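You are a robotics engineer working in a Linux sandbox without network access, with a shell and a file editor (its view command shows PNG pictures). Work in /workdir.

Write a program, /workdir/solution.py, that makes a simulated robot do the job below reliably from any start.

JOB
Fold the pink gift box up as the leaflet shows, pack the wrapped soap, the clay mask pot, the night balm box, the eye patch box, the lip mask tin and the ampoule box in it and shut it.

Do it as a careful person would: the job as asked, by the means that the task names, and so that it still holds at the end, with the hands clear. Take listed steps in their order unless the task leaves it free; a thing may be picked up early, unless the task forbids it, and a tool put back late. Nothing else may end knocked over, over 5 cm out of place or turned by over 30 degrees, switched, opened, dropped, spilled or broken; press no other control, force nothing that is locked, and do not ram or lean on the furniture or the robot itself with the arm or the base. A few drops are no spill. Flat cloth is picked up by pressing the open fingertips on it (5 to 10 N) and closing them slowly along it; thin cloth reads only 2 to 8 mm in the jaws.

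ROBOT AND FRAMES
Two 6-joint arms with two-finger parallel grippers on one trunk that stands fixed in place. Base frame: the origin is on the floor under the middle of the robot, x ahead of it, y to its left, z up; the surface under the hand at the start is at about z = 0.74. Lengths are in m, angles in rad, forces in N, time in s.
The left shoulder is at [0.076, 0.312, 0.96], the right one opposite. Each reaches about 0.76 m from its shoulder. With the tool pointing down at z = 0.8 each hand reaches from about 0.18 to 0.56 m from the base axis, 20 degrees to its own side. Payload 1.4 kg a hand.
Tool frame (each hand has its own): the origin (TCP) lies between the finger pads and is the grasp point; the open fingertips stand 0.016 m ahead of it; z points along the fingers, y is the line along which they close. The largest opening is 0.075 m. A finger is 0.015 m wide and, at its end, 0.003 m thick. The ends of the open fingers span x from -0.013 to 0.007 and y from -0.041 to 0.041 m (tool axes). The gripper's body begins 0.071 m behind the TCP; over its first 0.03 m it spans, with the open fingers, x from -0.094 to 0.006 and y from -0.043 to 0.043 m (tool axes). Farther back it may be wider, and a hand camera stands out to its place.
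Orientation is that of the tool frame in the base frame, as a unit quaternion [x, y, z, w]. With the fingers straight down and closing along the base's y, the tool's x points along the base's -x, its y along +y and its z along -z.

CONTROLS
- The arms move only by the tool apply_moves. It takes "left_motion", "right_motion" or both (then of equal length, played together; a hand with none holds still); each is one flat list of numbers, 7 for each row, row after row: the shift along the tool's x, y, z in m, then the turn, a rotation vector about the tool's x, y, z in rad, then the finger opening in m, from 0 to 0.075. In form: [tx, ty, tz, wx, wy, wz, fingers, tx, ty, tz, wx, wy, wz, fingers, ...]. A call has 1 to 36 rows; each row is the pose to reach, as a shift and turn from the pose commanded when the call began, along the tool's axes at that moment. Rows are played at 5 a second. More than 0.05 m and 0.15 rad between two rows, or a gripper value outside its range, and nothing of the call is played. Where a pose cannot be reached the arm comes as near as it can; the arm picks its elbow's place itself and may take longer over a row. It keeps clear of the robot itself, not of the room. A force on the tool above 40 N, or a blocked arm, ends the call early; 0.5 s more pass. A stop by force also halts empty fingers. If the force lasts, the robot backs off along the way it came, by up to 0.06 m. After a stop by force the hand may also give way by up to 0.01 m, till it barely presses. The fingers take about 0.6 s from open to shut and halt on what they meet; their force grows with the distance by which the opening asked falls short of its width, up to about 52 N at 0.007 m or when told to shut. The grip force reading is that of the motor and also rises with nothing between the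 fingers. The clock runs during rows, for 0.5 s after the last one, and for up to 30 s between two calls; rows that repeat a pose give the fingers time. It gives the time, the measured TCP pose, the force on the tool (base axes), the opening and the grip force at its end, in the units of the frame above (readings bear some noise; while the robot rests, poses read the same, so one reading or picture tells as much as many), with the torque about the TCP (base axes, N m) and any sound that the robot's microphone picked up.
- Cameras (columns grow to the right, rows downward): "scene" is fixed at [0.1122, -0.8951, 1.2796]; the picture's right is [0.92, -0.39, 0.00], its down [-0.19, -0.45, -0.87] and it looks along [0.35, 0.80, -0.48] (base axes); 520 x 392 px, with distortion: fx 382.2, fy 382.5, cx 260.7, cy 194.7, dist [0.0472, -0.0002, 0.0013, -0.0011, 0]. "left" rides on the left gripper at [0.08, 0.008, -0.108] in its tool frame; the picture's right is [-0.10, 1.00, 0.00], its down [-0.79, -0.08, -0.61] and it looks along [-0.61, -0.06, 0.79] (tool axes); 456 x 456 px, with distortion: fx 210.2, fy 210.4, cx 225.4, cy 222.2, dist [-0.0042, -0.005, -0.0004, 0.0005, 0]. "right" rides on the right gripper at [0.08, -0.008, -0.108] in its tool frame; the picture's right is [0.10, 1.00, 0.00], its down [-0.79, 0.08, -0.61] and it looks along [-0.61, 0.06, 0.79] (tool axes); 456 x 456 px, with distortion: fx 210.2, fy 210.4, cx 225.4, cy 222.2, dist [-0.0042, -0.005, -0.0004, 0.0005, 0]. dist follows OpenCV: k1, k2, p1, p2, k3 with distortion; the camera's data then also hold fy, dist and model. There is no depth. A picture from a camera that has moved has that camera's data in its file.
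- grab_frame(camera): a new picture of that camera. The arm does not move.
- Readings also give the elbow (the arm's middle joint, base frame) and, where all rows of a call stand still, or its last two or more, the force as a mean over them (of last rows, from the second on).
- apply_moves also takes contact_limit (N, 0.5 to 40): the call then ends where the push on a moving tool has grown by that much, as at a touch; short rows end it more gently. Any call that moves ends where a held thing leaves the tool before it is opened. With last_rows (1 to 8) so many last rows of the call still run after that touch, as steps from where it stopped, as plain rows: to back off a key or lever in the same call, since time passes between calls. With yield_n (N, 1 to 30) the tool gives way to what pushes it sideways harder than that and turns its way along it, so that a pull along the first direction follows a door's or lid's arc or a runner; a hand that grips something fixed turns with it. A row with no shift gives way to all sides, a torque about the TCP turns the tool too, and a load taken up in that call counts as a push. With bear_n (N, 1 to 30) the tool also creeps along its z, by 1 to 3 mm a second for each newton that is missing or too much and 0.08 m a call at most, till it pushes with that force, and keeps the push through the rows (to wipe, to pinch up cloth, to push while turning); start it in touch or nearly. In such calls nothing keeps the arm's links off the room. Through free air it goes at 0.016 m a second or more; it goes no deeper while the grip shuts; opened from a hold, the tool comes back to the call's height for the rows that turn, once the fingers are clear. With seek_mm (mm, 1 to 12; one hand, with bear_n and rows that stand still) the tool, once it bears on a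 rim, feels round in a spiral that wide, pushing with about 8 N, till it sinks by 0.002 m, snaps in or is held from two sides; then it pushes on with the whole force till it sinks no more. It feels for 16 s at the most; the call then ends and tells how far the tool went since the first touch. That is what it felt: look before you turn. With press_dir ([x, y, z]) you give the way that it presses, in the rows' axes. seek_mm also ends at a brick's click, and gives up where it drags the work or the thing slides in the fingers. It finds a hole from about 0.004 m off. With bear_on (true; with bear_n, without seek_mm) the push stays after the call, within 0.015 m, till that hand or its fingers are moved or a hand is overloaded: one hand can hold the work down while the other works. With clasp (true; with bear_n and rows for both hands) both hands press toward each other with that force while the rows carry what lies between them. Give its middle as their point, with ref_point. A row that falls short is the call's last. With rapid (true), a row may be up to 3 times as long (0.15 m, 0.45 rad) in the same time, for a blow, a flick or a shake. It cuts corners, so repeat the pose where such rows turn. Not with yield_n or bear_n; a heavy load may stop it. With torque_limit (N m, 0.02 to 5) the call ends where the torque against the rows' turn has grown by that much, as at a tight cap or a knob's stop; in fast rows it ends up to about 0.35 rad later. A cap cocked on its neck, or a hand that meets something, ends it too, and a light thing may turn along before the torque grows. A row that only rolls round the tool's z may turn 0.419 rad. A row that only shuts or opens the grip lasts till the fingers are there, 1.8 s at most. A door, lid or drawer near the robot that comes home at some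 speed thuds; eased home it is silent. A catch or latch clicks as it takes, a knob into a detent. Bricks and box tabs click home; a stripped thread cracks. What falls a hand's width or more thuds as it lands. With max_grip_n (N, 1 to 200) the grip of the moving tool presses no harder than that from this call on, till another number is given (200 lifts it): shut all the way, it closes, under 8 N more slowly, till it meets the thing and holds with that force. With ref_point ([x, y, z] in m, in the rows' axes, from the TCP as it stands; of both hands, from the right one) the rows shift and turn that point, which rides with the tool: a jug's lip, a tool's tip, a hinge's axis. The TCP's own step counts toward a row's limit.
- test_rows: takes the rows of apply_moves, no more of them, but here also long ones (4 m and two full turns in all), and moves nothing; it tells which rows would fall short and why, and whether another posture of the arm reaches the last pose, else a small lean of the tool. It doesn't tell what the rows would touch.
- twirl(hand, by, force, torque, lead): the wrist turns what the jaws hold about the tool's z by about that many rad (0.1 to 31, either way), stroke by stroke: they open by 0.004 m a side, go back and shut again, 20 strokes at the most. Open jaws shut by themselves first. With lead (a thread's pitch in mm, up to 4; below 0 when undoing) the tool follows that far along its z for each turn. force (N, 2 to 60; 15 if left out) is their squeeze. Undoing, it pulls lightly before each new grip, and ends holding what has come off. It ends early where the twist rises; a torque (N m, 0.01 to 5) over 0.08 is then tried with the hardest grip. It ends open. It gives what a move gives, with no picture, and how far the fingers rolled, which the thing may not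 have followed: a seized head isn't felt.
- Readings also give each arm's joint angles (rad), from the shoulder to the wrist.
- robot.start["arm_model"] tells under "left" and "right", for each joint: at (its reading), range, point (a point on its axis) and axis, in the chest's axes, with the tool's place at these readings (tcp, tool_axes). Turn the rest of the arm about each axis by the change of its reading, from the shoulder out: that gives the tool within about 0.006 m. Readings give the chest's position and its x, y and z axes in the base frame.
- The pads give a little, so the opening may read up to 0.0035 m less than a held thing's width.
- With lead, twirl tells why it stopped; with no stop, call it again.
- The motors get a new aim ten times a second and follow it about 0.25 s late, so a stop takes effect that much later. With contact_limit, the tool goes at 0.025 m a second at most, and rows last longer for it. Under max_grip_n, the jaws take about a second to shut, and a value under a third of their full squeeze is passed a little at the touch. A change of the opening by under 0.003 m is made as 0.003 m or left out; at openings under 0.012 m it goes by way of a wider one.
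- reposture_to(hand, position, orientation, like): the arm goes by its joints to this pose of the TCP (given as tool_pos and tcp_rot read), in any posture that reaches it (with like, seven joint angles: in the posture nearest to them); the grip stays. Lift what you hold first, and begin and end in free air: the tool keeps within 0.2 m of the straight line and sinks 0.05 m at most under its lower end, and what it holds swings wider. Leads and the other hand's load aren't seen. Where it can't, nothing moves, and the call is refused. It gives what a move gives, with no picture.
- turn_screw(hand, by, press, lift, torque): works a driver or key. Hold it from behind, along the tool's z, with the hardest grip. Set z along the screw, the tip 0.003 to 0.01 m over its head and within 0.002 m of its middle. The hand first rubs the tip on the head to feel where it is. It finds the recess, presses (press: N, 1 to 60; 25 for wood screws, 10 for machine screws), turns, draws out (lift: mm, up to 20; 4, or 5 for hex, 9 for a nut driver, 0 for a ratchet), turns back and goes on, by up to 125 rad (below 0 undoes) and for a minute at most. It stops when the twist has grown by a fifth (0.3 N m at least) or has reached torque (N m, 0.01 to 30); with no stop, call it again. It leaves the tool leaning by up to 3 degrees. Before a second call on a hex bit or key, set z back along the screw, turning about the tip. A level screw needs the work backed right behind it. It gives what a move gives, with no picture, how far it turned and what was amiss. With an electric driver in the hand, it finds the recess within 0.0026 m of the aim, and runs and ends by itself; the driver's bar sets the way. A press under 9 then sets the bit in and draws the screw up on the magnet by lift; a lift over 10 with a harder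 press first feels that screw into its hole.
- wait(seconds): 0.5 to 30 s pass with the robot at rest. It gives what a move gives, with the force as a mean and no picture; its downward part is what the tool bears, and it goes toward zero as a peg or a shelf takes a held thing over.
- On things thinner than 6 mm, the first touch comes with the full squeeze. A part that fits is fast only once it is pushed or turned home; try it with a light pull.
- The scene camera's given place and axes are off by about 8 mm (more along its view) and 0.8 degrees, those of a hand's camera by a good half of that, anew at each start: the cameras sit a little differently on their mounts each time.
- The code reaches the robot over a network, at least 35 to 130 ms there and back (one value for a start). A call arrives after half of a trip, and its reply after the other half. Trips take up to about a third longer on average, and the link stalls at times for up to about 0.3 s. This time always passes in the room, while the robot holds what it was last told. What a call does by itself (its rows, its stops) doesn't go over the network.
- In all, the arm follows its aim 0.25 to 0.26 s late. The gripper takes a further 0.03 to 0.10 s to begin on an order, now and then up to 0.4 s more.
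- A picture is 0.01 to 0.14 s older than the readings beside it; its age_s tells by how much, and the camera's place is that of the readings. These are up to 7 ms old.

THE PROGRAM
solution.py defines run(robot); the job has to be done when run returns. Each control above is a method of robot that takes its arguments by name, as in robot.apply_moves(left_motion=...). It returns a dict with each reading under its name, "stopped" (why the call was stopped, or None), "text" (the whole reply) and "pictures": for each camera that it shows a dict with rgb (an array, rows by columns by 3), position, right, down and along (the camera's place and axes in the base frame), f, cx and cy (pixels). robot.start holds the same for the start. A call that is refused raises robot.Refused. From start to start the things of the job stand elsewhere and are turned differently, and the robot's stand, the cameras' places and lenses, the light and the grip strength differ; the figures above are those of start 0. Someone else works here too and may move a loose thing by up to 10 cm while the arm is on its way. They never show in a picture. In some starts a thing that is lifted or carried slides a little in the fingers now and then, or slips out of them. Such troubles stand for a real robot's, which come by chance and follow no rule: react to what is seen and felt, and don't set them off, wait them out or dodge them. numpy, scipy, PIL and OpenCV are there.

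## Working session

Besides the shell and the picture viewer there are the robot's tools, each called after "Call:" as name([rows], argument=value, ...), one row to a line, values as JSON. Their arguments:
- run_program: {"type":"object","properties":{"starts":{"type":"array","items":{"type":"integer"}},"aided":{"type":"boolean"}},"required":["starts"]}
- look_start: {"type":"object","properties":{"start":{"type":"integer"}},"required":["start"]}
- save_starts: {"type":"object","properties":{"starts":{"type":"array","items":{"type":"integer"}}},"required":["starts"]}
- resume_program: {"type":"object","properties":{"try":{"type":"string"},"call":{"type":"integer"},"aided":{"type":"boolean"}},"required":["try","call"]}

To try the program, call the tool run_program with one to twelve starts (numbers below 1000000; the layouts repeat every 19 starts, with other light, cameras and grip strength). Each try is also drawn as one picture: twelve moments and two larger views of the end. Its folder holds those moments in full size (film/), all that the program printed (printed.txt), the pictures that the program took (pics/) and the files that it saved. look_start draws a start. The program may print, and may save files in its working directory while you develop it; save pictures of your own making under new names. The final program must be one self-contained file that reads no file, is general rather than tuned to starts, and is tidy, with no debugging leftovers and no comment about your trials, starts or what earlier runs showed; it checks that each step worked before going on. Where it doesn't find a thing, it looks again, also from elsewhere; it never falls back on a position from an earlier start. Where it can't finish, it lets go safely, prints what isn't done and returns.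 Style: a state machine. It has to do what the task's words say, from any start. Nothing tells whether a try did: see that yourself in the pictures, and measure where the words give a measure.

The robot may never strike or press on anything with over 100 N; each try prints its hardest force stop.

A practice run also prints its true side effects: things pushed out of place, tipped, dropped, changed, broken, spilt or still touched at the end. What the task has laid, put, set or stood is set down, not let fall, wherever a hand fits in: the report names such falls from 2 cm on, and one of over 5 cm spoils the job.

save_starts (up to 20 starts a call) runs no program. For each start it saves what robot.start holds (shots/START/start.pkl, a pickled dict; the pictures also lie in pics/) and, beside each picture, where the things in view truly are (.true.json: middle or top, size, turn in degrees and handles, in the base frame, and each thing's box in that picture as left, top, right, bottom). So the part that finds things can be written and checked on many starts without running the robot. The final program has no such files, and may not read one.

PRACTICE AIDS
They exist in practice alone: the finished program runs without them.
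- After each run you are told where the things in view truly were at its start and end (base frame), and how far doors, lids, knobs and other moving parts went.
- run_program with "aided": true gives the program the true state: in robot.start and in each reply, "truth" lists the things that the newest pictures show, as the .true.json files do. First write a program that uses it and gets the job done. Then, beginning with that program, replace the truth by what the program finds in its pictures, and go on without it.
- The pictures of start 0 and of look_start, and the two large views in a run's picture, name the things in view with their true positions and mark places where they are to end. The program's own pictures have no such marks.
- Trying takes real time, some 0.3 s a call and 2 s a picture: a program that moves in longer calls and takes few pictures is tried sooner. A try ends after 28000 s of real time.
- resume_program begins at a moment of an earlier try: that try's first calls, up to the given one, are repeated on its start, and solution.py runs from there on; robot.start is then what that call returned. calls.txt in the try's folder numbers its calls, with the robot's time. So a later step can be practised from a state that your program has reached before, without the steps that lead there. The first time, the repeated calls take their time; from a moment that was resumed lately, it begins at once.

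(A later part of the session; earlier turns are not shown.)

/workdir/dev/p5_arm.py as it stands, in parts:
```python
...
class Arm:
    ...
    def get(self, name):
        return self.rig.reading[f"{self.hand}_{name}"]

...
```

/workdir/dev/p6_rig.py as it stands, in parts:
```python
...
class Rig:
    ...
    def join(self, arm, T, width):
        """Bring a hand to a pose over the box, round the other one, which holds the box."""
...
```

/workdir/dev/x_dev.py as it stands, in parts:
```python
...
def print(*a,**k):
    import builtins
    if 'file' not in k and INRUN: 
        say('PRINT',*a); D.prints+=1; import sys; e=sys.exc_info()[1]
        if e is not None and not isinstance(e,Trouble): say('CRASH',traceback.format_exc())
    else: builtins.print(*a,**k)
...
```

```bash
cd /workdir; cat dev/p5_arm.py; grep -n "ELBOW_RANGE" -B2 -A6 dev/p1_core.py | head -80
```

```text
# ---------------------------------------------------------------- the arms

STIFFNESS = np.array([180.0, 330.0, 160.0, 20.0, 10.0, 10.0])      # of the joints, N m per rad
FLEX = 0.00012                          # m per N that the links give, unseen by the motors
ELBOW_RANGE = (0.6, 2.78)
AT_REST = np.diag(np.repeat([0.002, 0.01], 3) ** 2)     # covariance of a free hand about its command
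SLAB = 0.21                             # low down, the hands keep ahead of the robot's base plate
BULK = np.array([[0.08, 0.0, -0.108], [-0.04, 0.05, -0.085], [-0.04, -0.05, -0.085],
                 [-0.09, 0.0, -0.085], [-0.04, 0.0, -0.17]])        # camera, palm and wrist
RADII = np.array([50, 50, 54, 40, 40, 50, 35, 45, 22, 22, 40, 40, 35]) / 1000   # of an arm's balls
LIMBS = ([0, 2], [2, 5], [5, 6, 7], [6, 7, 12], [6, 10, 11])        # the balls that hang together
AROUND = np.array([unit(way) for way in itertools.product((-1, 0, 1), repeat=3) if any(way)])


def arms_apart(first, second):
    """The least gap between one arm's balls at some poses and the other's at some others.
    Axes of the second before that of its poses are kept."""
    between = cdist(second.reshape(-1, 3), first.reshape(-1, 3)) - np.tile(RADII, len(first))
    return (between.min(1).reshape(second.shape[:-1]) - RADII).min((-2, -1))


def touches(poses, width, points, margin):
    """Whether a hand at any of some poses comes that near to any of some points."""
    poses = np.reshape(poses, (-1, 4, 4))
    x, y, z = np.moveaxis((points - poses[:, None, :3, 3]) @ poses[:, :3, :3], -1, 0)
    back, aside = TIP[2] - z, np.abs(y) - width / 2
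    finger = ((back > -margin) & (x < 0.007 + margin) & (x > -0.004 - 0.9 * back - 1.3 * margin)
              & (x > -0.06 - margin) & (aside > -margin)
              & (aside < np.interp(back, [0, 0.03, 0.066], [0.003, 0.006, 0.021]) + margin))
    palm = ((np.abs(back - 0.11) < 0.03 + margin) & (np.abs(x + 0.04) < 0.055 + margin)
            & (np.abs(y) < 0.052 + margin))
    camera = np.hypot(np.hypot(x - np.clip(x, 0, 0.08), y), back - 0.124) < 0.035 + margin
    wrist = (back > 0.11) & (np.hypot(x + 0.035, y) < 0.042 + margin)
    return bool((finger | palm | camera | wrist).any())


def lever(point):
    """Takes a twist about the origin to the same twist about a point."""
    return np.block([[np.eye(3), np.cross(point, np.eye(3))], [np.zeros((3, 3)), np.eye(3)]])


def rows_through(stops, step, turn_step):
    """Poses with finger openings, in short steps from the first of some stops through the rest."""
    rows = []
    for (before, opening), (after, width) in itertools.pairwise(stops):
        count = max(1, math.ceil(max(np.array(apart(before, after)) / [step, turn_step])))
        rows += [(blend(before, after, t), opening + t * (width - opening))
                 for t in np.arange(1, count + 1) / count]
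    return rows


class Trouble(Exception):
    """A step can't be done as it was planned."""


class Halt(Trouble):
    """The robot didn't play a move to its end."""


class Slip(Halt):
    """What the fingers held has left them."""


class Arm:
    """Moves one hand along true tool poses."""

    def __init__(self, rig, hand):
        self.rig, self.hand = rig, hand
        self.kin = Kinematics(rig.robot.start, hand)
        self.aim = self.kin.home            # commanded pose, as the motors see it
        self.drift = np.zeros((6, 6))       # covariance of the robot's own command about the aim
        self.width = OPEN                   # commanded opening
        self.goal = self.kin.home           # true pose that was last asked for
        self.trim = np.zeros(3)             # makes up for the joints' friction and sag
        self.mounts = []                    # fits of how the camera sits on the hand
        self.laden = False                  # whether it carries one of the goods

    def get(self, name):
        return self.rig.reading[f"{self.hand}_{name}"]

    def joints(self):
        return np.array(self.get("joint angles"))[Kinematics.JOINTS]

    def read_pose(self):
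        return pose(Rotation.from_quat(self.get("tcp_rot")).as_matrix(), self.get("tool_pos"))

    def error(self, q):
        """Twist from the pose that the motors tell to the true one."""
        return self.rig.estimate.arm_error(self.hand, self.kin.jacobian(q))

    def tool(self):
        T = self.read_pose()
        return twisted(T, self.error(self.joints()), T[:3, 3])

    def view(self, picture):
        """A picture of this hand's camera, placed as well as the fingers in it tell."""
        tool, width = self.read_pose(), self.get("gripper_width")
        if len(self.mounts) < 16:
            self.mounts.append(fit_mount(picture, tool, width))
        best = sorted(self.mounts, key=lambda fit: -fit[1])[:len(self.mounts) // 2 + 1]
        view = View(picture, self.hand)
        seat = inverse(tool) @ view.pose
        view.pose = view.given = tool @ twisted(seat, np.median([twist for twist, _ in best], 0),
                                                seat[:3, 3])
        view.pivot, view.gain = tool[:3, 3], Estimate.arm_gain(self.kin.jacobian(self.joints()))
        hide_fingers(view, tool, width)
        view.hide(carry(tool, [[0.007, y, z] for y in (-0.2, 0.2) for z in (-0.055, -0.13)]), 4)
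        return view

    def hide(self, view):
        """Leave the arm out of a picture from elsewhere."""
        hide_fingers(view, self.tool(), self.get("gripper_width"))
        hulls = self.kin.balls(self.tool())[:, None] + 0.9 * RADII[:, None, None] * AROUND
        for limb in LIMBS:
            view.hide(hulls[limb].reshape(-1, 3), 1)

    def reaches(self, poses, spare=0.0):
        """Whether the arm can take a pose, or each of an array of them, with room to spare."""
        poses, error = np.asarray(poses), self.rig.estimate.mean[ERRORS[self.hand]]
        q = self.kin.solve(poses - pose(p=error[6:]) + np.eye(4)) - error[:6]
        low, high = self.kin.range.T
        bulk = poses[..., :3, :3] @ BULK.T + poses[..., :3, 3:]
        clear = (bulk[..., 0, :] > SLAB + spare) | (bulk[..., 2, :] > TABLE + 0.17)
        if self.rig.room:
            clear &= self.rig.room.spares(bulk.swapaxes(-1, -2))
        return ((np.minimum(q - low, high - q).min(-1) > 0.08 + 5 * spare) & clear.all(-1)
                & (q[..., 2] > ELBOW_RANGE[0] + 16 * spare) & (q[..., 2] < ELBOW_RANGE[1] - 6 * spare)
                & (bulk[..., 2, :].min(-1) > TABLE + 0.035) & (poses[..., 0, 3] > SLAB - 0.03))

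    def effort(self, poses):
        """How far the joints have to go to each pose."""
        return np.abs((self.kin.solve(poses) - self.joints()) * [2, 2, 2, 1, 1, 0.5]).sum(-1)

    def pressing(self, T, point, force):
        """The pose to ask for so that the tool stands at T while a force acts on it at a point."""
        q = self.kin.solve(T)
        give = self.kin.jacobian(q).T @ np.r_[force, np.cross(point - T[:3, 3], force)] / STIFFNESS
        return self.kin.forward(q - give) @ inverse(self.kin.forward(q)) @ T

    def touch(self, T, force=7.0):
        """Come down to about a pose, till the fingers stand on what is there."""
        self.move(shifted(T, 0.011 * UP), step=0.022, hold=1)
        self.settle()
        free = self.get("force")[2]
        for depth in np.arange(-0.001, 0.012, 0.002):
            self.move(shifted(T, -depth * UP), step=0.006)
            if self.get("force")[2] - free > force:
                break

    def feel(self, point, height):
        """A point of the hand stands on something that high: learn from it how the arm is off."""
        T, gain = self.tool(), Estimate.arm_gain(self.kin.jacobian(self.joints()))
        point = carry(T, point)
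        miss = height - point[2] - FLEX * (self.get("force")[2] - 2)
        if abs(miss) < 0.008:
            slopes = gain[2] + np.cross(point - T[:3, 3], UP) @ gain[3:]
            self.rig.estimate.learn(self.hand, slopes, miss, 0.001)
            self.goal = self.tool() @ inverse(T) @ self.goal

    def bear(self, T, point, force):
        """Come down to about a pose, and press with that force on a point under the fingers."""
        self.touch(T, 5.0)
        sunk = (self.tool()[2, 3] - T[2, 3]) * UP
        self.move(self.pressing(shifted(T, sunk), point + sunk, force * UP), step=0.005, hold=1)
        for _ in range(3):
            if self.keep(None, force):
                break
            self.move(hold=1)

    def keep(self, T, force):
        """While pressing down, trim the aim towards that force and towards the place of a pose.
        It tells whether the force was right already."""
        softness = (self.kin.jacobian(self.joints())[2] ** 2 / STIFFNESS).sum() + FLEX
        missing = force + 2 - self.get("force")[2]          # the joints' friction reads as 2 N
        self.trim = self.trim - UP * np.clip(0.4 * missing * softness, -0.003, 0.003)
        if T is not None:
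            miss = (T[:3, 3] - self.tool()[:3, 3]) * [1, 1, 0]
            self.trim = self.trim + np.clip(0.7 * miss, -0.008, 0.008)
        return abs(missing) < 4.5

    def move(self, *path, width=None, step=0.04, turn_step=0.13, hold=0, **options):
        """Go through poses, each given alone or with a finger opening."""
        self.width = self.width if width is None else width
        stops = [(self.aim, self.width)]
        for item in path or [self.goal]:
            self.goal, self.width = item if isinstance(item, tuple) else (item, self.width)
            stops.append((self.motor_pose(self.goal), self.width))
        rows = rows_through(stops, step, turn_step) + stops[-1:] * hold
        while rows:
            rows = self.play(rows[:36], options) + rows[36:]

    def motor_pose(self, T):
        return twisted(T, np.r_[self.trim, 0, 0, 0] - self.error(self.kin.solve(T)), T[:3, 3])

    def motion(self, rows):
        back, flat = inverse(self.aim), []
        for T, width in rows:
            D = back @ T
            flat += [*D[:3, 3], *rot_log(D[:3, :3]), min(max(width, 0.0), OPEN)]
        return {self.hand + "_motion": [float(x) for x in flat]}

    def play(self, rows, options):
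        """It gives the rows that are still to be played. The robot also stops where a panel gives
        way under the fingers, and that is no reason to give up."""
        self.rig.call("apply_moves", **self.motion(rows), **options)
        self.aim, other = rows[-1][0], self.other
        stopped = self.rig.reading["stopped"] or ""
        if "left the tool" in stopped and not self.laden:
            self.restart()
            other.restart()
            other.move()
            rest = rows[int(re.search(r"\d+", stopped)[0]) - 1:] or rows[-1:]
            return rows_through([(self.aim, rest[0][1]), rest[0]], 0.02, 0.13) + rest[1:]
        if stopped or "out of reach" in self.rig.reading["text"]:
            for arm in (self, other) if stopped else [self]:
                arm.resume()
            kind = Slip if "left the tool" in stopped else Halt
            raise kind(f"the {self.hand} hand was stopped: {stopped or 'out of reach'}")
        return []

    def restart(self):
        """After a stop the robot's command is roughly where the hand has got to."""
        self.aim = self.read_pose()
        spread = lever(-self.aim[:3, 3])
        self.drift = 30 * spread @ AT_REST @ spread.T

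    def resume(self):
        """Go on from where the hand has stopped."""
        self.restart()
        self.goal, self.trim = self.tool(), np.zeros(3)

    def align(self):
        """At rest in free air, the hand shows where the robot's command is."""
        here, H = self.read_pose(), lever(self.aim[:3, 3])
        miss = np.r_[(here - self.aim)[:3, 3], rot_log(here[:3, :3] @ self.aim[:3, :3].T)]
        weight = np.linalg.inv(H @ self.drift @ H.T + AT_REST)
        if miss @ weight @ miss > 40:
            return self.restart()
        gain = self.drift @ H.T @ weight
        self.aim = twisted(self.aim, H @ gain @ miss, self.aim[:3, 3])
        self.drift = self.drift - gain @ H @ self.drift

    def settle(self, within=0.0015):
        """In free air, take out what the tool is off its goal."""
        for _ in range(2):
            miss = self.goal[:3, 3] - self.tool()[:3, 3]
            if np.linalg.norm(miss) > 0.02:
                goal = self.goal
                self.resume()
                self.move(goal, hold=1)
            elif np.linalg.norm(miss) > within:
                self.trim = self.trim + 0.8 * miss
                self.move(hold=1)

    def route(self, T, since=None):
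        """The way to a pose by the joints, no lower than its lower end where that can be."""
        since = self.goal if since is None else since
        start, end = self.kin.solve([since, T])
        lowest, path = min(since[2, 3], T[2, 3]), []
        for t in np.linspace(0, 1, int(np.abs(end - start).max() / 0.11) + 2)[1:]:
            between = self.kin.forward(start + t * (end - start))
            raised = shifted(between, UP * max(0.0, lowest - between[2, 3]))
            path.append(raised if self.reaches(raised) else between)
        return path

    def travel(self, T, width=None):
        self.trim = np.zeros(3)
        self.move(*self.route(T), width=width, step=0.048, turn_step=0.145, hold=1)
        for _ in range(2):
            if apart(self.tool(), T)[0] > 0.015:
                self.move(hold=3)
        self.align()

    @property
    def berth(self):
        """Where the hand waits, over its own base."""
        side = np.sign(self.kin.base[1])
        return tool_at([0.26, 0.38 * side, TABLE + 0.2], axes(-UP, [-1.0, 0.0, 0.0]))

    def lift_off(self):
        """Stop pressing down, without dragging what is under the fingers."""
        here = self.tool()
        self.trim = np.zeros(3)
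        self.move(shifted(here, 0.003 * UP), shifted(here, 0.015 * UP), step=0.008)

    def lifted(self, T, height):
        """A pose straight over another, or over it and in where the arm is too short, with the tip
        at least that high."""
        way = max(TABLE + height - carry(T, TIP)[2], 0.0) * UP
        inward = unit((self.kin.base - T[:3, 3]) * [1, 1, 0])
        poses = [shifted(T, way + k * inward) for k in np.arange(0, 0.1, 0.01)]
        good = self.reaches(poses)
        return poses[int(np.argmax(good))] if way.any() and good.any() else T

    def rise(self, height):
        T = self.lifted(self.goal, height)
        if T is not self.goal:
            self.move(T)

    @property
    def other(self):
        return self.rig.right if self is self.rig.left else self.rig.left

    def gap(self, poses):
        """How near the arm comes to the other one at some poses."""
        return arms_apart(self.kin.balls(poses), self.other.kin.balls([self.other.goal]))

    def free_to(self, T):
        """Whether the hand can rise and go to a pose without coming near the other arm."""
        over = self.lifted(self.goal, 0.1)
        return self.gap([over] + self.route(T, over)) > min(0.012, self.gap([self.goal]) - 0.002)

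    def back_out(self):
        """Take a short step that the robot allows: up, back along the fingers, and away from the
        other arm."""
        low = carry(self.goal, TIP)[2] < TABLE + 0.1
        wanted = unit(1.5 * UP - self.goal[:3, 2] if low else (self.berth - self.goal)[:3, 3] + 0.01 * UP)
        ways = np.vstack([wanted, AROUND[AROUND[:, 2] > -0.1 * (not low) - 0.01]])
        poses = np.array([shifted(self.goal, 0.035 * way) for way in ways])
        merit = ways @ wanted + self.reaches(poses) + [40 * min(self.gap([T]), 0.02) for T in poses]
        for T in poses[np.argsort(-merit)]:
            rows = self.motion([(self.motor_pose(T), self.width)])
            if "fall short" not in self.rig.call("test_rows", **rows)["text"]:
                return self.move(T, step=0.02)
```

```bash
cd /workdir; cat dev/x_dev.py; cat dev/at.sh; cat dev/shut.py; ls /tmp/*.py
```

```text
# ---- development harness
import pickle, os, copy, time, io, inspect, traceback
np.set_printoptions(linewidth=220,suppress=True,precision=3)
INRUN='runs' in os.getcwd()
LOG=open('log.txt','w') if INRUN else None
NAMES={'right side':'near','left side':'far','front wall':'front','wall top':'top','inner wall':'inner','back wall':'back','lid':'lid','lid flap':'flap','right lid wing':'near wing','left lid wing':'far wing','right front ear':'near front ear','left front ear':'far front ear','right back ear':'near back ear','left back ear':'far back ear'}
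ITEMS=['wrapped soap','clay mask pot','night balm box','eye patch box','lip mask tin','ampoule box']
CHEAT=False; RESUME=None; UNTIL=None; MAXT=3000; MAXFAIL=4
class D:
    n=0; log={}; T={}; fresh=[]; tag=''; prints=0; fails=0
class Enough(BaseException): pass
def say(*a): print(f'#{D.n}',*a,file=LOG,flush=True)
def print(*a,**k):
    import builtins
    if 'file' not in k and INRUN: 
        say('PRINT',*a); D.prints+=1; import sys; e=sys.exc_info()[1]
        if e is not None and not isinstance(e,Trouble): say('CRASH',traceback.format_exc())
    else: builtins.print(*a,**k)
_call=Rig.call
def _note(rig,r):
    if r.get('truth'): D.fresh=[t['name'].replace('pink gift box ','') for t in r['truth']]
    for t in r.get('truth') or []: D.T[t['name'].replace('pink gift box ','')]=t
    D.log[D.n]=dict(last={k:v for k,v in rig.reading.items() if k not in('pictures','truth','arm_model')},T=dict(D.T),fresh=list(D.fresh),pics=dict(r.get('pictures') or {}),tag=D.tag,aim={h:a.aim for h,a in rig.arms.items()},mem={'tag':D.tag})
def _logged(rig,name,**kw):
    if rig.reading['time']>MAXT: raise Enough('time')
    r=_call(rig,name,**kw); D.n+=1; _note(rig,r)
    if name not in('grab_frame','test_rows'):
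        f=inspect.currentframe().f_back; who=[]
        while f and len(who)<2:
            if f.f_code.co_name not in('move','call','main','run','<module>','<genexpr>','_perform') and not (f.f_code.co_name=='play' and isinstance(f.f_locals.get('self'),Arm)): who.append(f.f_code.co_name)
            f=f.f_back
        for h in HANDS:
            if h+'_motion' in kw: st(rig.arms[h],'  '+'<'.join(who))
    if name=='apply_moves' and 'out of reach' in r['text']: say('SHORT',[x for x in r['text'].split('\n') if 'out of reach' in x][0][55:])
    if r.get('stopped'): say('STOP',r['stopped'][:110])
    if r.get('heard'): say('SOUND',r['heard'])
    return r
Rig.call=_logged
def truebox():
    b=D.T['pink gift box']; return Box(b['centre'][0],b['centre'][1],np.radians((b['yaw']+360)%360-180),{v:np.radians(D.T[k]['now']) for k,v in NAMES.items() if k in D.T})
def short(n): return ''.join(w[0] if i or ' ' in n else w for i,w in enumerate(n.split()))
def truth():
    if 'pink gift box' not in D.T: return ''
    b=D.T['pink gift box']
    return f"[{b['centre'][0]*1000:.0f} {b['centre'][1]*1000:.0f} {(b['centre'][2]-0.741)*1000:.0f} y{(b['yaw']+360)%360-180:.0f} t{b['tilt']}] "+' '.join(f"{short(v)}={D.T[k]['now']:.0f}" for k,v in NAMES.items() if k in D.fresh and abs(D.T[k]['now'])>0.7)
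def st(arm,tag=''):
    T=arm.tool(); say(tag,arm.hand[0],'tip',((carry(T,TIP)-[0,0,TABLE])*1000).round().astype(int),'err',((carry(T,TIP)-carry(arm.goal,TIP))*1000).round().astype(int),f"w {arm.get('gripper_width')*1000:.1f} g {arm.get('grip_force'):.0f} F",np.round(arm.get('force')).astype(int),truth())
class _P(pickle.Pickler):
    def persistent_id(s,o): return o.__name__ if isinstance(o,type) and globals().get(o.__name__) is o and o.__module__==__name__ else None
class _U(pickle.Unpickler):
    def persistent_load(s,i): return globals()[i]
def Pick(o):
    f=io.BytesIO(); _P(f).dump(o); return f.getvalue()
def Unpick(b): return _U(io.BytesIO(b)).load()
def snap(job):
    rig=job.rig; robot=rig.robot; keep=rig.reading; rig.robot=None
    rig.reading={k:v for k,v in keep.items() if k not in('pictures','truth')}
    D.log[D.n]['state']=Pick(job); rig.robot=robot; rig.reading=keep
_turn=Job.take_turn
def _take_turn(job):
    if UNTIL and job.waiting[0][1]==UNTIL: raise Enough('until')
    snap(job); D.tag=job.waiting[0][1]; say('TURN',D.tag,job.turns,f"t={job.rig.reading['time']:.0f}"); before=D.prints; _turn(job)
    D.fails=D.fails+1 if D.prints>before else 0
    if D.fails>=MAXFAIL: raise Enough('troubles')
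Job.take_turn=_take_turn
_perform0=perform
def _perform(rig,plan,kinds,*a,**k):
    def told(box,*kind):
        s=plan(box,*kind)
        if box.x!=0: say('STROKE',type(s).__name__,[n for n in PANELS if s.outcomes and n in s.outcomes[0][0]],kind)
        return s
    t=time.time(); ok=_perform0(rig,told,kinds,*a,**k)
    if not ok: say('NOROOM',f'{time.time()-t:.0f}s')
    return ok
perform=_perform
_slide=Rig.slide
def _logged_slide(rig,goal):
    say('SLIDE','by %.0f %.0f %.0f'%tuple((goal-rig.estimate.mean[:3])*[1000,1000,57.3]),'haul' if rig.handles() else 'drag'); _slide(rig,goal)
Rig.slide=_logged_slide
def main(job): job.run()
def run(robot):
    if robot.start.get('time',9)>1:
        L=pickle.load(open('/workdir/states/%s.pkl'%os.getcwd().split('_')[-1],'rb')); D.n=max(L); e=L[D.n]; D.T=dict(e['T']); D.fresh=e['fresh']
        D.log=L; job=Unpick(e['state']); job.rig.robot=robot; job.rig.left.laden=job.rig.right.laden=False; job.waiting=list(Job.STATES[-len(job.waiting):])
    else:
        job=Job(robot); _note(job.rig,robot.start); D.log[0]['start']={k:v for k,v in robot.start.items() if k!='pictures'}
    try: main(job)
    except (Trouble,Enough) as e: say('END',repr(e))
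    except Exception: say('CRASH',traceback.format_exc())
    finally: say('FIN',f"t={job.rig.reading['time']:.0f}",truth()); pickle.dump(D.log,open('log.pkl','wb'))
_update=Estimate.update
def _logged_update(E,views,groups=(),least=0.52):
    before=Pick((E,[(v.camera,v.given,v.pivot,v.gain,np.packbits(v.free>0)) for v in views],list(groups))); t=time.time()
    mean0,cov0=E.mean.copy(),E.cov.copy()
    ok=_update(E,views,groups,least); D.log[D.n].setdefault('updates',[]).append(before); o=''
    if 'pink gift box' in D.T:
        b=truebox(); c=carry(E.box.frame(),[0,0.002,0]); o=f"err {np.array([(c[0]-b.x)*1000,(c[1]-b.y)*1000,np.degrees(E.mean[2]-b.yaw)]).round(1)} "
        o+=' '.join(f"{short(v)} {E.angle(v):.0f}/{D.T[k]['now']:.0f}{'' if k in D.fresh else '?'}" if k in D.T else f"{short(v)} {E.angle(v):.0f}/-" for k,v in NAMES.items() if abs(E.angle(v))>2.5 or abs(D.T.get(k,{}).get('now',0))>2.5)
    else: o=' '.join(f"{short(v)} {E.angle(v):.0f}" for v in NAMES.values() if abs(E.angle(v))>2.5)
    bad=False
    if 'pink gift box' in D.T and D.n>0:
        wrong=[v for k,v in NAMES.items() if k in D.fresh and v not in('top','inner') and abs(E.angle(v)-D.T[k]['now'])>10]
        bad=not ok or wrong or np.hypot(c[0]-b.x,c[1]-b.y)>0.013 or ('inner wall' in D.fresh and abs(E.angle('top')+E.angle('inner')-np.degrees(b.folds['top']+b.folds['inner']))>14)
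    say('GLANCE' if inspect.currentframe().f_back.f_code.co_name=='glance' else 'LOOK','BAD' if bad else 'good',ok,f'{E.agreement:.2f} at {E.mean[0]:.3f} {E.mean[1]:.3f} {np.degrees(E.mean[2]):.0f}',o,f'{time.time()-t:.1f}s')
    if bad and CHEAT:
        E.mean,E.cov=mean0,cov0
        c=carry(b.frame(),[0,-0.002,0]); E.place(Box(c[0],c[1],b.yaw),0.003)
        for k,v in NAMES.items():
            if k in D.fresh: E.assume(v,np.radians(D.T[k]['now']),0.03)
        return True
    return ok
Estimate.update=_logged_update
def tv(*names):
    inv={v:k for k,v in NAMES.items()}
    return ' '.join(f"{short(n)}={D.T[inv[n]]['now']:.1f}{'' if inv[n] in D.fresh else '?'}" for n in names if inv[n] in D.T)
def local(arm):
    return (carry(inverse(truebox().frame()),carry(arm.tool(),TIP))*1000+[0,2,0]).round().astype(int)
def item_err(it):
    t=D.T.get(it.name)
    if t is None: return ''
    T=it.place; dy=(math.degrees(math.atan2(T[1,0],T[0,0]))-t['yaw']+it.period/2)%it.period-it.period/2
    return f"{it.name[:3]} {(T[0,3]-t['centre'][0])*1000:.0f},{(T[1,3]-t['centre'][1])*1000:.0f}"+('' if it.is_round else f",{dy:.0f}")+('' if it.name in D.fresh else '?')
def item_true(it):
    t=D.T.get(it.name)
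    if t is None or 'pink gift box' not in D.T: return ''
    c=carry(inverse(truebox().frame()),t['centre'])*1000+[0,2,0]
    return f"{it.name[:3]} true uvz {c.round().astype(int)} yaw {(t['yaw']-D.T['pink gift box']['yaw'])%180:.0f} tilt {t['tilt']}"
_notice=Item.notice
def _logged_notice(it,view,sought):
    ok=_notice(it,view,sought)
    if ok: D.seen.append(item_err(it) or it.name[:3])
    return ok
Item.notice=_logged_notice
_behold=Packer.behold
def _logged_behold(P,arm,item,sought=None):
    D.seen=[]; before=[(i.place,i.lost) for i in P.items]; ok=_behold(P,arm,item,sought)
    D.log[D.n]['behold']=(arm.hand,before,D.lastview.pose,np.packbits(D.lastview.free>0))
    say('SEE',inspect.currentframe().f_back.f_code.co_name,item.name[:3],ok,'|',' | '.join(D.seen),'||',item_true(item)); return ok
Packer.behold=_logged_behold
_view=Rig.view
def _logged_view(rig,camera):
    D.lastview=_view(rig,camera); return D.lastview
Rig.view=_logged_view
_fetch=Packer.fetch
def _logged_fetch(P,item,grip,put):
    say('FETCH',item.name,grip.arm.hand,grip.kind[1:],f'w{grip.width*1000:.0f}','seat %.0f %.0f %.0f'%tuple((put.seat[:3,3]-[0,0,FLOOR])*1000) if put.seat is not None else 'spot %.2f %.2f'%tuple(put.spot[:2,3]),f'{put.cost:.1f}')
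    return _fetch(P,item,grip,put)
Packer.fetch=_logged_fetch
#!/bin/bash
# at.sh RUN FROM TO [regex]: the log between two calls
awk -v a=$2 -v b=$3 '{n=substr($1,2)+0} n>=a&&n<=b' /workdir/runs/$1/log.txt | sed -e 's/np\.\(int\|float\)64//g' -e 's/<perform//; s/<play//; s/ tip / /; s/\[ */[/g; s/  */ /g' -e 's/(the readings.*//' | grep -E "${4:-.}" | cut -c1-${W:-150}
import sys,glob,re,math
# per Shut: box v shift, back, lid, flap at the stages of close
for d in sorted(glob.glob('/workdir/runs/'+sys.argv[1]+'*')):
    o=[];y0=None
    for l in open(d+'/log.txt'):
        w=l.split()
        if len(w)<2: continue
        if w[1]=='TURN':
            if o: print(d.split('_')[-1],' '.join(o)); o=[]
            y0=None; shut=w[2]=='shut'; st={}
        if not shut: continue
        m=re.search(r'\[(-?\d+) (-?\d+) -?\d+ y(-?\d+) t',l)
        for k,v in re.findall(r' (back|lid|flap)=(-?\d+)',l): st[k]=v
        if w[1]=='STROKE' and not any('(' in x for x in o): o.append(w[0]+''.join(w[-2:]))
        if w[1]=='GLANCE':
            e=re.search(r'err \[(.*?)\]',l)[1].split(); o.append('G%s[%s l%s f%s]'%('' if w[3]=='True' else '!',e[1],re.search(r' lid (\S+)',l)[1] if ' lid ' in l else '',re.search(r' flap (\S+)',l)[1]))
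        if w[1]=='PRINT': o.append('<'+l.split(': ',1)[-1].strip()[:40]+'>')
        if m and y0 is None: y0=int(m[2])
        if m and w[1].startswith('close') and (w[2]=='l' or len(sys.argv)>2): o.append('%d:%s,%s,%s'%(int(m[2])-y0,st.get('back'),st.get('lid'),st.get('flap')))
        if w[1]=='LOOK' and o and any('G' in x for x in o): o.append('=> '+' '.join(re.findall(r' (?:back|lid) (\S+)',l))); print(d.split('_')[-1],' '.join(o)); o=[]
    if o: print(d.split('_')[-1],' '.join(o))
/tmp/a.py
/tmp/ag.py
/tmp/b.py
/tmp/cl.py
/tmp/dr.py
/tmp/dry.py
/tmp/dryp.py
/tmp/e.py
/tmp/ed1.py
/tmp/ed2.py
/tmp/fit.py
/tmp/fit2.py
/tmp/fit3.py
/tmp/g.py
/tmp/hoist.py
/tmp/it1.py
/tmp/it2.py
/tmp/it3.py
/tmp/it4.py
/tmp/it5.py
/tmp/it6.py
/tmp/mk.py
/tmp/o.py
/tmp/o2.py
/tmp/p9_old.py
/tmp/pe.py
/tmp/pe2.py
/tmp/pe3.py
/tmp/room.py
/tmp/room2.py
/tmp/shut.py
/tmp/t.py
/tmp/v1.py
```

```bash
cd /workdir; grep -vE "^\s+(mv|call)" runs/079_start44/log.txt | cut -c1-230 | tail -60
```

```text
#1143 LOOK BAD False 0.15 at 0.396 -0.034 122 err [ 79.7  52.8 106.5] near 89/90 far 95/91? front 122/90 top 74/87 inner 80/92 back 83/44? lid -4/19 flap 98/83 nw 93/92 fw 87/74? nfe 86/90? ffe 87/90? nbe 88/92 fbe 93/94? 0.3s
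#1144   travel<fly l tip [377 -47 142] err [ 2 -1  2] w 74.7 g 0 F [-1  0  1] [315 -88 0 y15 t0] far=91 front=90 top=87 inner=92 flap=83 nw=92 fw=74 fbe=94
#1146 LOOK BAD False 0.16 at 0.381 -0.046 97 err [63.5 41.9 82. ] near 89/90? far 95/91 front 122/90 top 74/87 inner 80/92 back 83/44? lid -4/19? flap 98/83 nw 93/92 fw 87/74 nfe 86/90? ffe 87/90? nbe 88/92? fbe 93/94 0.2s
#1146 LOOK BAD False 0.24 at 0.381 -0.046 97 err [63.5 41.9 82. ] near 89/90? far 95/91 front 122/90 top 74/87 inner 80/92 back 83/44? lid -4/19? flap 98/83 nw 93/92 fw 87/74 nfe 86/90? ffe 87/90? nbe 88/92? fbe 93/94 0.2s
#1146 PRINT shut the lid: the box isn't seen as expected
#1147   let_go<take_turn l tip [377 -48 142] err [0 0 0] w 74.7 g 0 F [0 0 0] [315 -88 0 y15 t0] far=91 front=90 top=87 inner=92 flap=83 nw=92 fw=74 fbe=94
#1148   let_go<take_turn r tip [ 261 -379  200] err [0 0 0] w 74.4 g 0 F [0 0 0] [315 -88 0 y15 t0] far=91 front=90 top=87 inner=92 flap=83 nw=92 fw=74 fbe=94
#1149   rise<fly l tip [340  -7 218] err [ 3 -4 -2] w 74.7 g 0 F [ 4 -4  2] [315 -88 0 y15 t0] far=91 front=90 top=87 inner=92 lid=19 flap=83 nw=92 fw=74
#1150   travel<fly l tip [259 382 220] err [-1  2  0] w 74.7 g 0 F [4 2 1] [315 -88 0 y15 t0] near=90 back=44 lid=19 flap=83 nw=92 fw=74 nbe=92 fbe=94
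#1151   fly<withdraw l tip [255 381 202] err [-5  1  2] w 74.7 g 0 F [3 0 1] [315 -88 0 y15 t0] near=90 back=44 lid=19 flap=83 nw=92 fw=74 nbe=92 fbe=94
#1152   travel<fly r tip [ 261 -379  200] err [1 1 0] w 74.4 g 0 F [-4  0 -3] [315 -88 0 y15 t0] near=90 back=44 lid=19 flap=83 nw=92 fw=74 nbe=92 fbe=94
#1152 TURN shut 5 t=1862
#1153   travel<fly r tip [368 -95 133] err [ 0 -2  0] w 74.4 g 0 F [-2 -1  2] [200 -57 0 y71 t0] far=91 back=33 lid=18 flap=83 nw=92 fw=74 nbe=92 fbe=94
#1155 LOOK BAD False 0.21 at 0.381 -0.046 97 err [178.5  10.9  26. ] near 89/90? far 95/91 front 122/90? top 74/87? inner 80/92? back 83/33 lid -4/18 flap 98/83 nw 93/92 fw 87/74 nfe 86/90? ffe 87/90? nbe 88/92 fbe 93/94 0.2s
#1155 LOOK BAD False 0.20 at 0.381 -0.046 97 err [178.5  10.9  26. ] near 89/90? far 95/91 front 122/90? top 74/87? inner 80/92? back 83/33 lid -4/18 flap 98/83 nw 93/92 fw 87/74 nfe 86/90? ffe 87/90? nbe 88/92 fbe 93/94 0.2s
#1156   travel<fly r tip [358 -35 141] err [1 5 0] w 74.7 g 1 F [-4 -3 -1] [181 -100 0 y105 t2] near=90 far=91 back=34 lid=16 flap=75 nw=92 fw=74 nbe=92 fbe=94
#1158 LOOK BAD False 0.05 at 0.381 -0.046 97 err [197.5  53.9  -8. ] near 89/90 far 95/91 front 122/90? top 74/87? inner 80/92? back 83/34 lid -4/16 flap 98/75 nw 93/92 fw 87/74 nfe 86/90? ffe 87/90? nbe 88/92 fbe 93/94 0.3s
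#1158 LOOK BAD False 0.10 at 0.381 -0.046 97 err [197.5  53.9  -8. ] near 89/90 far 95/91 front 122/90? top 74/87? inner 80/92? back 83/34 lid -4/16 flap 98/75 nw 93/92 fw 87/74 nfe 86/90? ffe 87/90? nbe 88/92 fbe 93/94 0.2s
#1159   rise<fly r tip [359 -36 147] err [ 1  4 -3] w 74.7 g 1 F [ 1  2 -3] [181 -101 0 y105 t2] near=90 far=91 back=35 lid=16 flap=69 nw=92 fw=74 nbe=92 fbe=94
#1160   travel<fly r tip [376 -61 150] err [-1 -3  0] w 74.4 g 0 F [-5 -3  0] [181 -101 0 y105 t3] near=90 far=91 back=34 lid=16 flap=69 nw=92 fw=74 nbe=92 fbe=94
#1161   fly<reach r tip [376 -61 142] err [-1 -3  1] w 74.4 g 0 F [0 0 2] [181 -101 0 y105 t3] near=90 far=91 back=34 lid=16 flap=69 nw=92 fw=75 nbe=92 fbe=94
#1163 LOOK BAD False 0.26 at 0.319 0.027 36 err [136.8 129.2 -69.5] near 89/90 far 95/91? front 122/90? top 74/87? inner 80/92? back 83/34 lid -4/16 flap 98/69 nw 93/92 fw 87/75 nfe 86/90? ffe 87/90? nbe 88/92 fbe 93/94 0.2s
#1163 LOOK BAD False 0.27 at 0.319 0.027 36 err [136.8 129.2 -69.5] near 89/90 far 95/91? front 122/90? top 74/87? inner 80/92? back 83/34 lid -4/16 flap 98/69 nw 93/92 fw 87/75 nfe 86/90? ffe 87/90? nbe 88/92 fbe 93/94 0.2s
#1164   rise<fly r tip [383 -56 227] err [ 6  2 -3] w 74.4 g 0 F [ 0  2 -2] [181 -101 0 y105 t3] near=90 back=34 lid=15 flap=67 nw=92 fw=75 nbe=92 fbe=94
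#1165   travel<fly r tip [331   8 231] err [0 2 1] w 74.4 g 0 F [-4 -3 -2] [181 -101 0 y105 t3] far=91 back=34 lid=15 flap=67 nw=92 fw=75 nbe=92 fbe=94
#1166   fly<reach r tip [327   3 141] err [-4 -3  1] w 74.4 g 0 F [-1  0  1] [180 -102 0 y106 t0] far=91 back=29 lid=16 flap=88 nw=92 fw=75 nbe=92 fbe=94
#1168 LOOK BAD False 0.09 at 0.403 0.116 -206 err [ 222.5  216.  -312.5] near 89/90? far 95/91 front 122/90? top 74/87? inner 80/92? back 83/31 lid -4/16 flap 98/84 nw 93/92 fw 87/75 nfe 86/90? ffe 87/90? nbe 88/92 fbe 93/94 0.2s
#1168 LOOK BAD False 0.07 at 0.403 0.116 -206 err [ 222.5  216.  -312.5] near 89/90? far 95/91 front 122/90? top 74/87? inner 80/92? back 83/31 lid -4/16 flap 98/84 nw 93/92 fw 87/75 nfe 86/90? ffe 87/90? nbe 88/92 fbe 93/94 0.1s
#1168 PRINT shut the lid: the box isn't seen as expected
#1169   let_go<take_turn l tip [257 381 201] err [0 0 0] w 74.7 g 0 F [0 0 0] [180 -102 0 y106 t0] far=91 back=31 lid=16 flap=83 nw=92 fw=75 nbe=92 fbe=94
#1170   let_go<take_turn r tip [329   6 140] err [-1  0  0] w 74.4 g 0 F [0 0 0] [180 -102 0 y106 t0] far=91 back=31 lid=16 flap=83 nw=92 fw=75 nbe=92 fbe=94
#1171   travel<fly l tip [258 381 200] err [-2  0  0] w 74.7 g 0 F [-2 -1 -1] [180 -102 0 y106 t0] far=91 back=31 lid=16 flap=83 nw=92 fw=75 nbe=92 fbe=94
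#1172   travel<fly r tip [ 261 -381  199] err [ 1 -1 -1] w 74.4 g 0 F [ 3 -1  2] [180 -102 0 y106 t0] near=90 front=90 top=87 inner=92 lid=16 flap=83 nw=92 nbe=92
#1172 TURN shut 6 t=1894
#1173   travel<fly l tip [258 381 200] err [-2  0  0] w 74.7 g 0 F [-1  1  1] [180 -102 0 y106 t0] near=90 front=90 top=87 inner=92 lid=16 flap=83 nw=92 nbe=92
#1174   travel<fly r tip [378  68 131] err [-1 -5 -2] w 74.4 g 0 F [-4 -4  0] [189 -82 0 y125 t0] back=21 lid=11 flap=71 nw=92 fw=75 nbe=92 fbe=94
#1176 LOOK BAD False 0.11 at 0.403 0.116 -206 err [ 213.5  196.  -331.5] near 89/90? far 95/91? front 122/90? top 74/87? inner 80/92? back 83/21 lid -4/11 flap 98/71 nw 93/92 fw 87/75 nfe 86/90? ffe 87/90? nbe 88/92 fbe 93/94 0.2s
#1176 LOOK BAD False 0.09 at 0.403 0.116 -206 err [ 213.5  196.  -331.5] near 89/90? far 95/91? front 122/90? top 74/87? inner 80/92? back 83/21 lid -4/11 flap 98/71 nw 93/92 fw 87/75 nfe 86/90? ffe 87/90? nbe 88/92 fbe 93/94 0.2s
#1177   travel<fly r tip [319  48 141] err [2 3 1] w 74.7 g 0 F [-2 -3  0] [189 -82 0 y125 t0] far=91 back=26 lid=15 flap=87 nw=92 fw=75 nbe=92 fbe=94
#1179 LOOK BAD False 0.09 at 0.403 0.116 -206 err [ 213.5  196.  -331.5] near 89/90? far 95/91 front 122/90? top 74/87? inner 80/92? back 83/26 lid -4/15 flap 98/87 nw 93/92 fw 87/75 nfe 86/90? ffe 87/90? nbe 88/92 fbe 93/94 0.2s
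#1179 LOOK BAD False 0.11 at 0.403 0.116 -206 err [ 213.5  196.  -331.5] near 89/90? far 95/91 front 122/90? top 74/87? inner 80/92? back 83/26 lid -4/15 flap 98/87 nw 93/92 fw 87/75 nfe 86/90? ffe 87/90? nbe 88/92 fbe 93/94 0.2s
#1180   travel<fly r tip [391  64 132] err [ 0 -4 -1] w 74.4 g 0 F [1 0 3] [189 -82 0 y125 t0] back=24 lid=12 flap=58 nw=92 fw=75 nbe=92 fbe=94
#1182 LOOK BAD False 0.31 at 0.331 0.062 -1 err [ 142.2  145.9 -125.6] near 89/90? far 95/91? front 122/90? top 74/87? inner 80/92? back 83/24 lid -4/12 flap 98/59 nw 93/92 fw 87/75 nfe 86/90? ffe 87/90? nbe 88/92 fbe 93/94 0.1s
#1182 LOOK BAD False 0.21 at 0.331 0.062 -1 err [ 142.2  145.9 -125.6] near 89/90? far 95/91? front 122/90? top 74/87? inner 80/92? back 83/24 lid -4/12 flap 98/59 nw 93/92 fw 87/75 nfe 86/90? ffe 87/90? nbe 88/92 fbe 93/94 0.1s
#1183   rise<fly r tip [397  74 232] err [7 6 2] w 74.4 g 0 F [-2 -1 -2] [192 -81 0 y124 t0] back=25 lid=13 flap=66 nw=92 fw=75 nbe=92 fbe=94
#1184   travel<fly r tip [323  21 228] err [-1  3 -2] w 74.4 g 0 F [ 3  3 -1] [192 -81 0 y124 t0] far=91 back=25 lid=13 flap=66 nw=92 fw=75 nbe=92 fbe=94
#1185   fly<reach r tip [341  40 143] err [-2 -2  3] w 74.4 g 0 F [ 0 -1  2] [192 -81 0 y124 t0] far=91 back=21 lid=13 flap=69 nw=92 fw=75 nbe=92 fbe=94
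#1187 LOOK BAD False 0.07 at 0.344 0.084 143 err [150.8 163.2  18.6] near 89/90? far 95/91 front 122/90? top 74/87? inner 80/92? back 83/25 lid -4/13 flap 98/69 nw 93/92 fw 87/75 nfe 86/90? ffe 87/90? nbe 88/92 fbe 93/94 0.3s
#1187 LOOK BAD False 0.12 at 0.344 0.084 143 err [150.8 163.2  18.6] near 89/90? far 95/91 front 122/90? top 74/87? inner 80/92? back 83/25 lid -4/13 flap 98/69 nw 93/92 fw 87/75 nfe 86/90? ffe 87/90? nbe 88/92 fbe 93/94 0.3s
#1187 PRINT shut the lid: the box isn't seen as expected
#1188   let_go<take_turn l tip [258 381 200] err [0 0 0] w 74.7 g 0 F [1 0 2] [192 -81 0 y124 t0] far=91 back=25 lid=13 flap=69 nw=92 fw=75 nbe=92 fbe=94
#1189   let_go<take_turn r tip [345  44 142] err [2 1 0] w 74.4 g 0 F [-4 -3  0] [192 -81 0 y124 t0] far=91 back=25 lid=13 flap=69 nw=92 fw=75 nbe=92 fbe=94
#1190   travel<fly l tip [258 381 200] err [-2  0  0] w 74.7 g 0 F [1 1 2] [192 -81 0 y124 t0] far=91 back=25 lid=13 flap=69 nw=92 fw=75 nbe=92 fbe=94
#1191   travel<fly r tip [ 261 -379  199] err [ 1  1 -1] w 74.4 g 0 F [4 0 1] [192 -81 0 y124 t0] near=90 front=90 top=87 inner=92 nw=92 fw=75 nbe=92
#1192   let_go<_run_code l tip [257 381 198] err [-1  0 -1] w 74.7 g 0 F [ 3 -1  1] [192 -81 0 y124 t0] near=90 front=90 top=87 inner=92 nw=92 fw=75 nbe=92
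#1193   let_go<_run_code r tip [ 261 -378  198] err [ 0  0 -1] w 74.4 g 0 F [2 0 2] [192 -81 0 y124 t0] near=90 front=90 top=87 inner=92 nw=92 fw=75 nbe=92
#1194   travel<fly l tip [258 380 199] err [-2  0 -1] w 74.7 g 0 F [-1  1 -1] [192 -81 0 y124 t0] near=90 front=90 top=87 inner=92 nw=92 fw=75 nbe=92
#1195   travel<fly r tip [ 261 -380  199] err [ 1  0 -1] w 74.4 g 0 F [ 1  1 -1] [192 -81 0 y124 t0] near=90 front=90 top=87 inner=92 nw=92 fw=75 nbe=92
#1195 PRINT Not done: shut the lid.
#1195 FIN t=1931 [192 -81 0 y124 t0] near=90 front=90 top=87 inner=92 nw=92 fw=75 nbe=92
```

```bash
cd /workdir; cat > /tmp/wg.py <<'E'
import sys,glob,re
for d in sorted(sum([glob.glob('/workdir/runs/'+a+'*') for a in sys.argv[1:]],[])):
    tr={};est={};o=[];seen=set();ho=''
    for l in open(d+'/log.txt'):
        w=l.split()
        if len(w)<2: continue
        for k,v in re.findall(r' (nw|fw|near|far|back|flap)=(-?\d+)',l): tr[k]=v
        if w[1] in('LOOK','GLANCE'):
            for k,v in re.findall(r' (nw|fw|near|far) (-?\d+)/',l): est[k]=v
        key=None
        if w[1]=='STROKE' and w[2]=='Claw' and 'flap' in l: key='flap'
        if w[1]=='STROKE' and w[2]=='Hoist': key='hoist'; ho=l.split('(')[-1][1:2]
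        if w[1]=='FETCH': key='pack'
        if w[1]=='STROKE' and w[2]=='Shut': key='shut'
        if key and key not in seen:
            seen.add(key); o.append(f"{key}{ho if key=='hoist' else ''} n{est.get('nw')}/{tr.get('nw')} f{est.get('fw')}/{tr.get('fw')}"+(f" sides {est.get('near')}/{tr.get('near')} {est.get('far')}/{tr.get('far')} back {tr.get('back')}" if key=='shut' else ''))
    print(d.split('/')[-1],' | '.join(o))
E
python3 /tmp/wg.py 078 079
```

```text
078_start21 flap n98/96 f97/94 | hoistn n99/96 f94/92 | pack n93/90 f94/92 | shut n93/90 f93/92 sides 91/90 92/91 back 24
078_start22 flap n96/94 f97/94 | hoistn n96/94 f91/90 | pack n93/93 f91/90 | shut n93/93 f91/90 sides 93/91 93/90 back 27
078_start23 flap n92/89 f96/94 | hoistf n92/89 f94/94 | pack n90/89 f95/92 | shut n91/89 f94/92 sides 93/92 91/89 back 25
078_start26 flap n94/92 f98/94 | hoistf n94/92 f93/91 | pack n91/92 f94/92 | shut n91/91 f95/92 sides 93/91 91/91 back 26
078_start27 flap n98/95 f97/94 | hoistf n98/95 f95/94 | pack n97/95 f96/94 | shut n98/95 f96/94 sides 94/92 93/91 back 24
078_start30 flap n97/94 f92/89 | hoistf n97/94 f89/88
078_start31 flap n99/95 f97/95 | hoistn n98/95 f88/87 | pack n97/94 f88/87 | shut n97/94 f88/87 sides 94/90 91/89 back 24
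078_start33 flap n92/88 f97/94 | hoistf n91/88 f93/91 | pack n90/88 f95/92 | shut n90/88 f95/92 sides 91/90 91/90 back 26
078_start34 flap n97/95 f97/94 | hoistn n97/95 f87/86 | pack n95/92 f87/86 | shut n90/92 f86/86 sides 90/91 93/90 back 23
078_start35 flap n97/94 f98/95 | hoistn n97/94 f92/91 | pack n92/89 f93/91 | shut n92/89 f94/91 sides 90/89 93/92 back 24
078_start36 flap n96/94 f90/88 | hoistf n97/94 f88/88 | pack n96/94 f90/88 | shut n96/94 f89/88 sides 92/91 91/89 back 23
078_start37 flap n94/92 f98/95 | hoistf n95/92 f92/91 | pack n94/92 f92/91 | shut n93/92 f92/91 sides 89/89 93/91 back 28
079_start38 flap n97/94 f96/93 | hoistf n96/94 f92/91 | pack n96/94 f92/91 | shut n94/94 f93/91 sides 92/90 91/89 back 25
079_start39 flap n99/95 f93/93 | hoistf n98/95 f88/88 | pack n96/95 f90/87 | shut n96/95 f90/87 sides 94/91 91/89 back 24
079_start40 flap n95/93 f96/93 | hoistf n96/93 f91/89 | pack n95/93 f91/90 | shut n94/92 f92/90 sides 93/92 93/91 back 25
079_start43 flap n97/94 f98/94 | hoistf n96/94 f93/91 | pack n96/94 f93/92 | shut n95/94 f94/92 sides 91/89 94/92 back 26
079_start44 flap n94/92 f96/94 | hoistn n95/92 f87/87 | pack n95/92 f88/87 | shut n95/92 f87/87 sides 93/90 93/91 back 26
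079_start45 flap n97/94 f98/95 | hoistf n97/94 f93/92 | pack n96/94 f91/91 | shut n96/94 f91/91 sides 89/89 93/92 back 27
079_start46 flap n96/93 f96/94 | hoistf n95/93 f95/94 | pack n93/93 f95/92 | shut n94/93 f94/92 sides 90/90 91/89 back 25
079_start47 flap n100/96 f97/95 | hoistn n99/96 f94/92 | pack n97/95 f93/92 | shut n97/95 f92/92 sides 93/90 93/90 back 24
079_start48 flap n96/93 f96/94 | hoistf n96/93 f95/94 | pack n95/93 f98/92 | shut n96/93 f96/92 sides 93/91 91/90 back 26
079_start49 flap n97/94 f98/95 | hoistf n96/94 f88/88 | pack n96/94 f90/88 | shut n95/94 f90/88 sides 91/89 93/92 back 24
079_start51 flap n97/95 f97/94 | hoistf n98/95 f89/88 | pack n97/95 f91/89 | shut n97/95 f90/89 sides 89/89 93/91 back 23
079_start53 flap n96/94 f97/94 | hoistf n97/94 f94/93 | pack n94/94 f95/91
```

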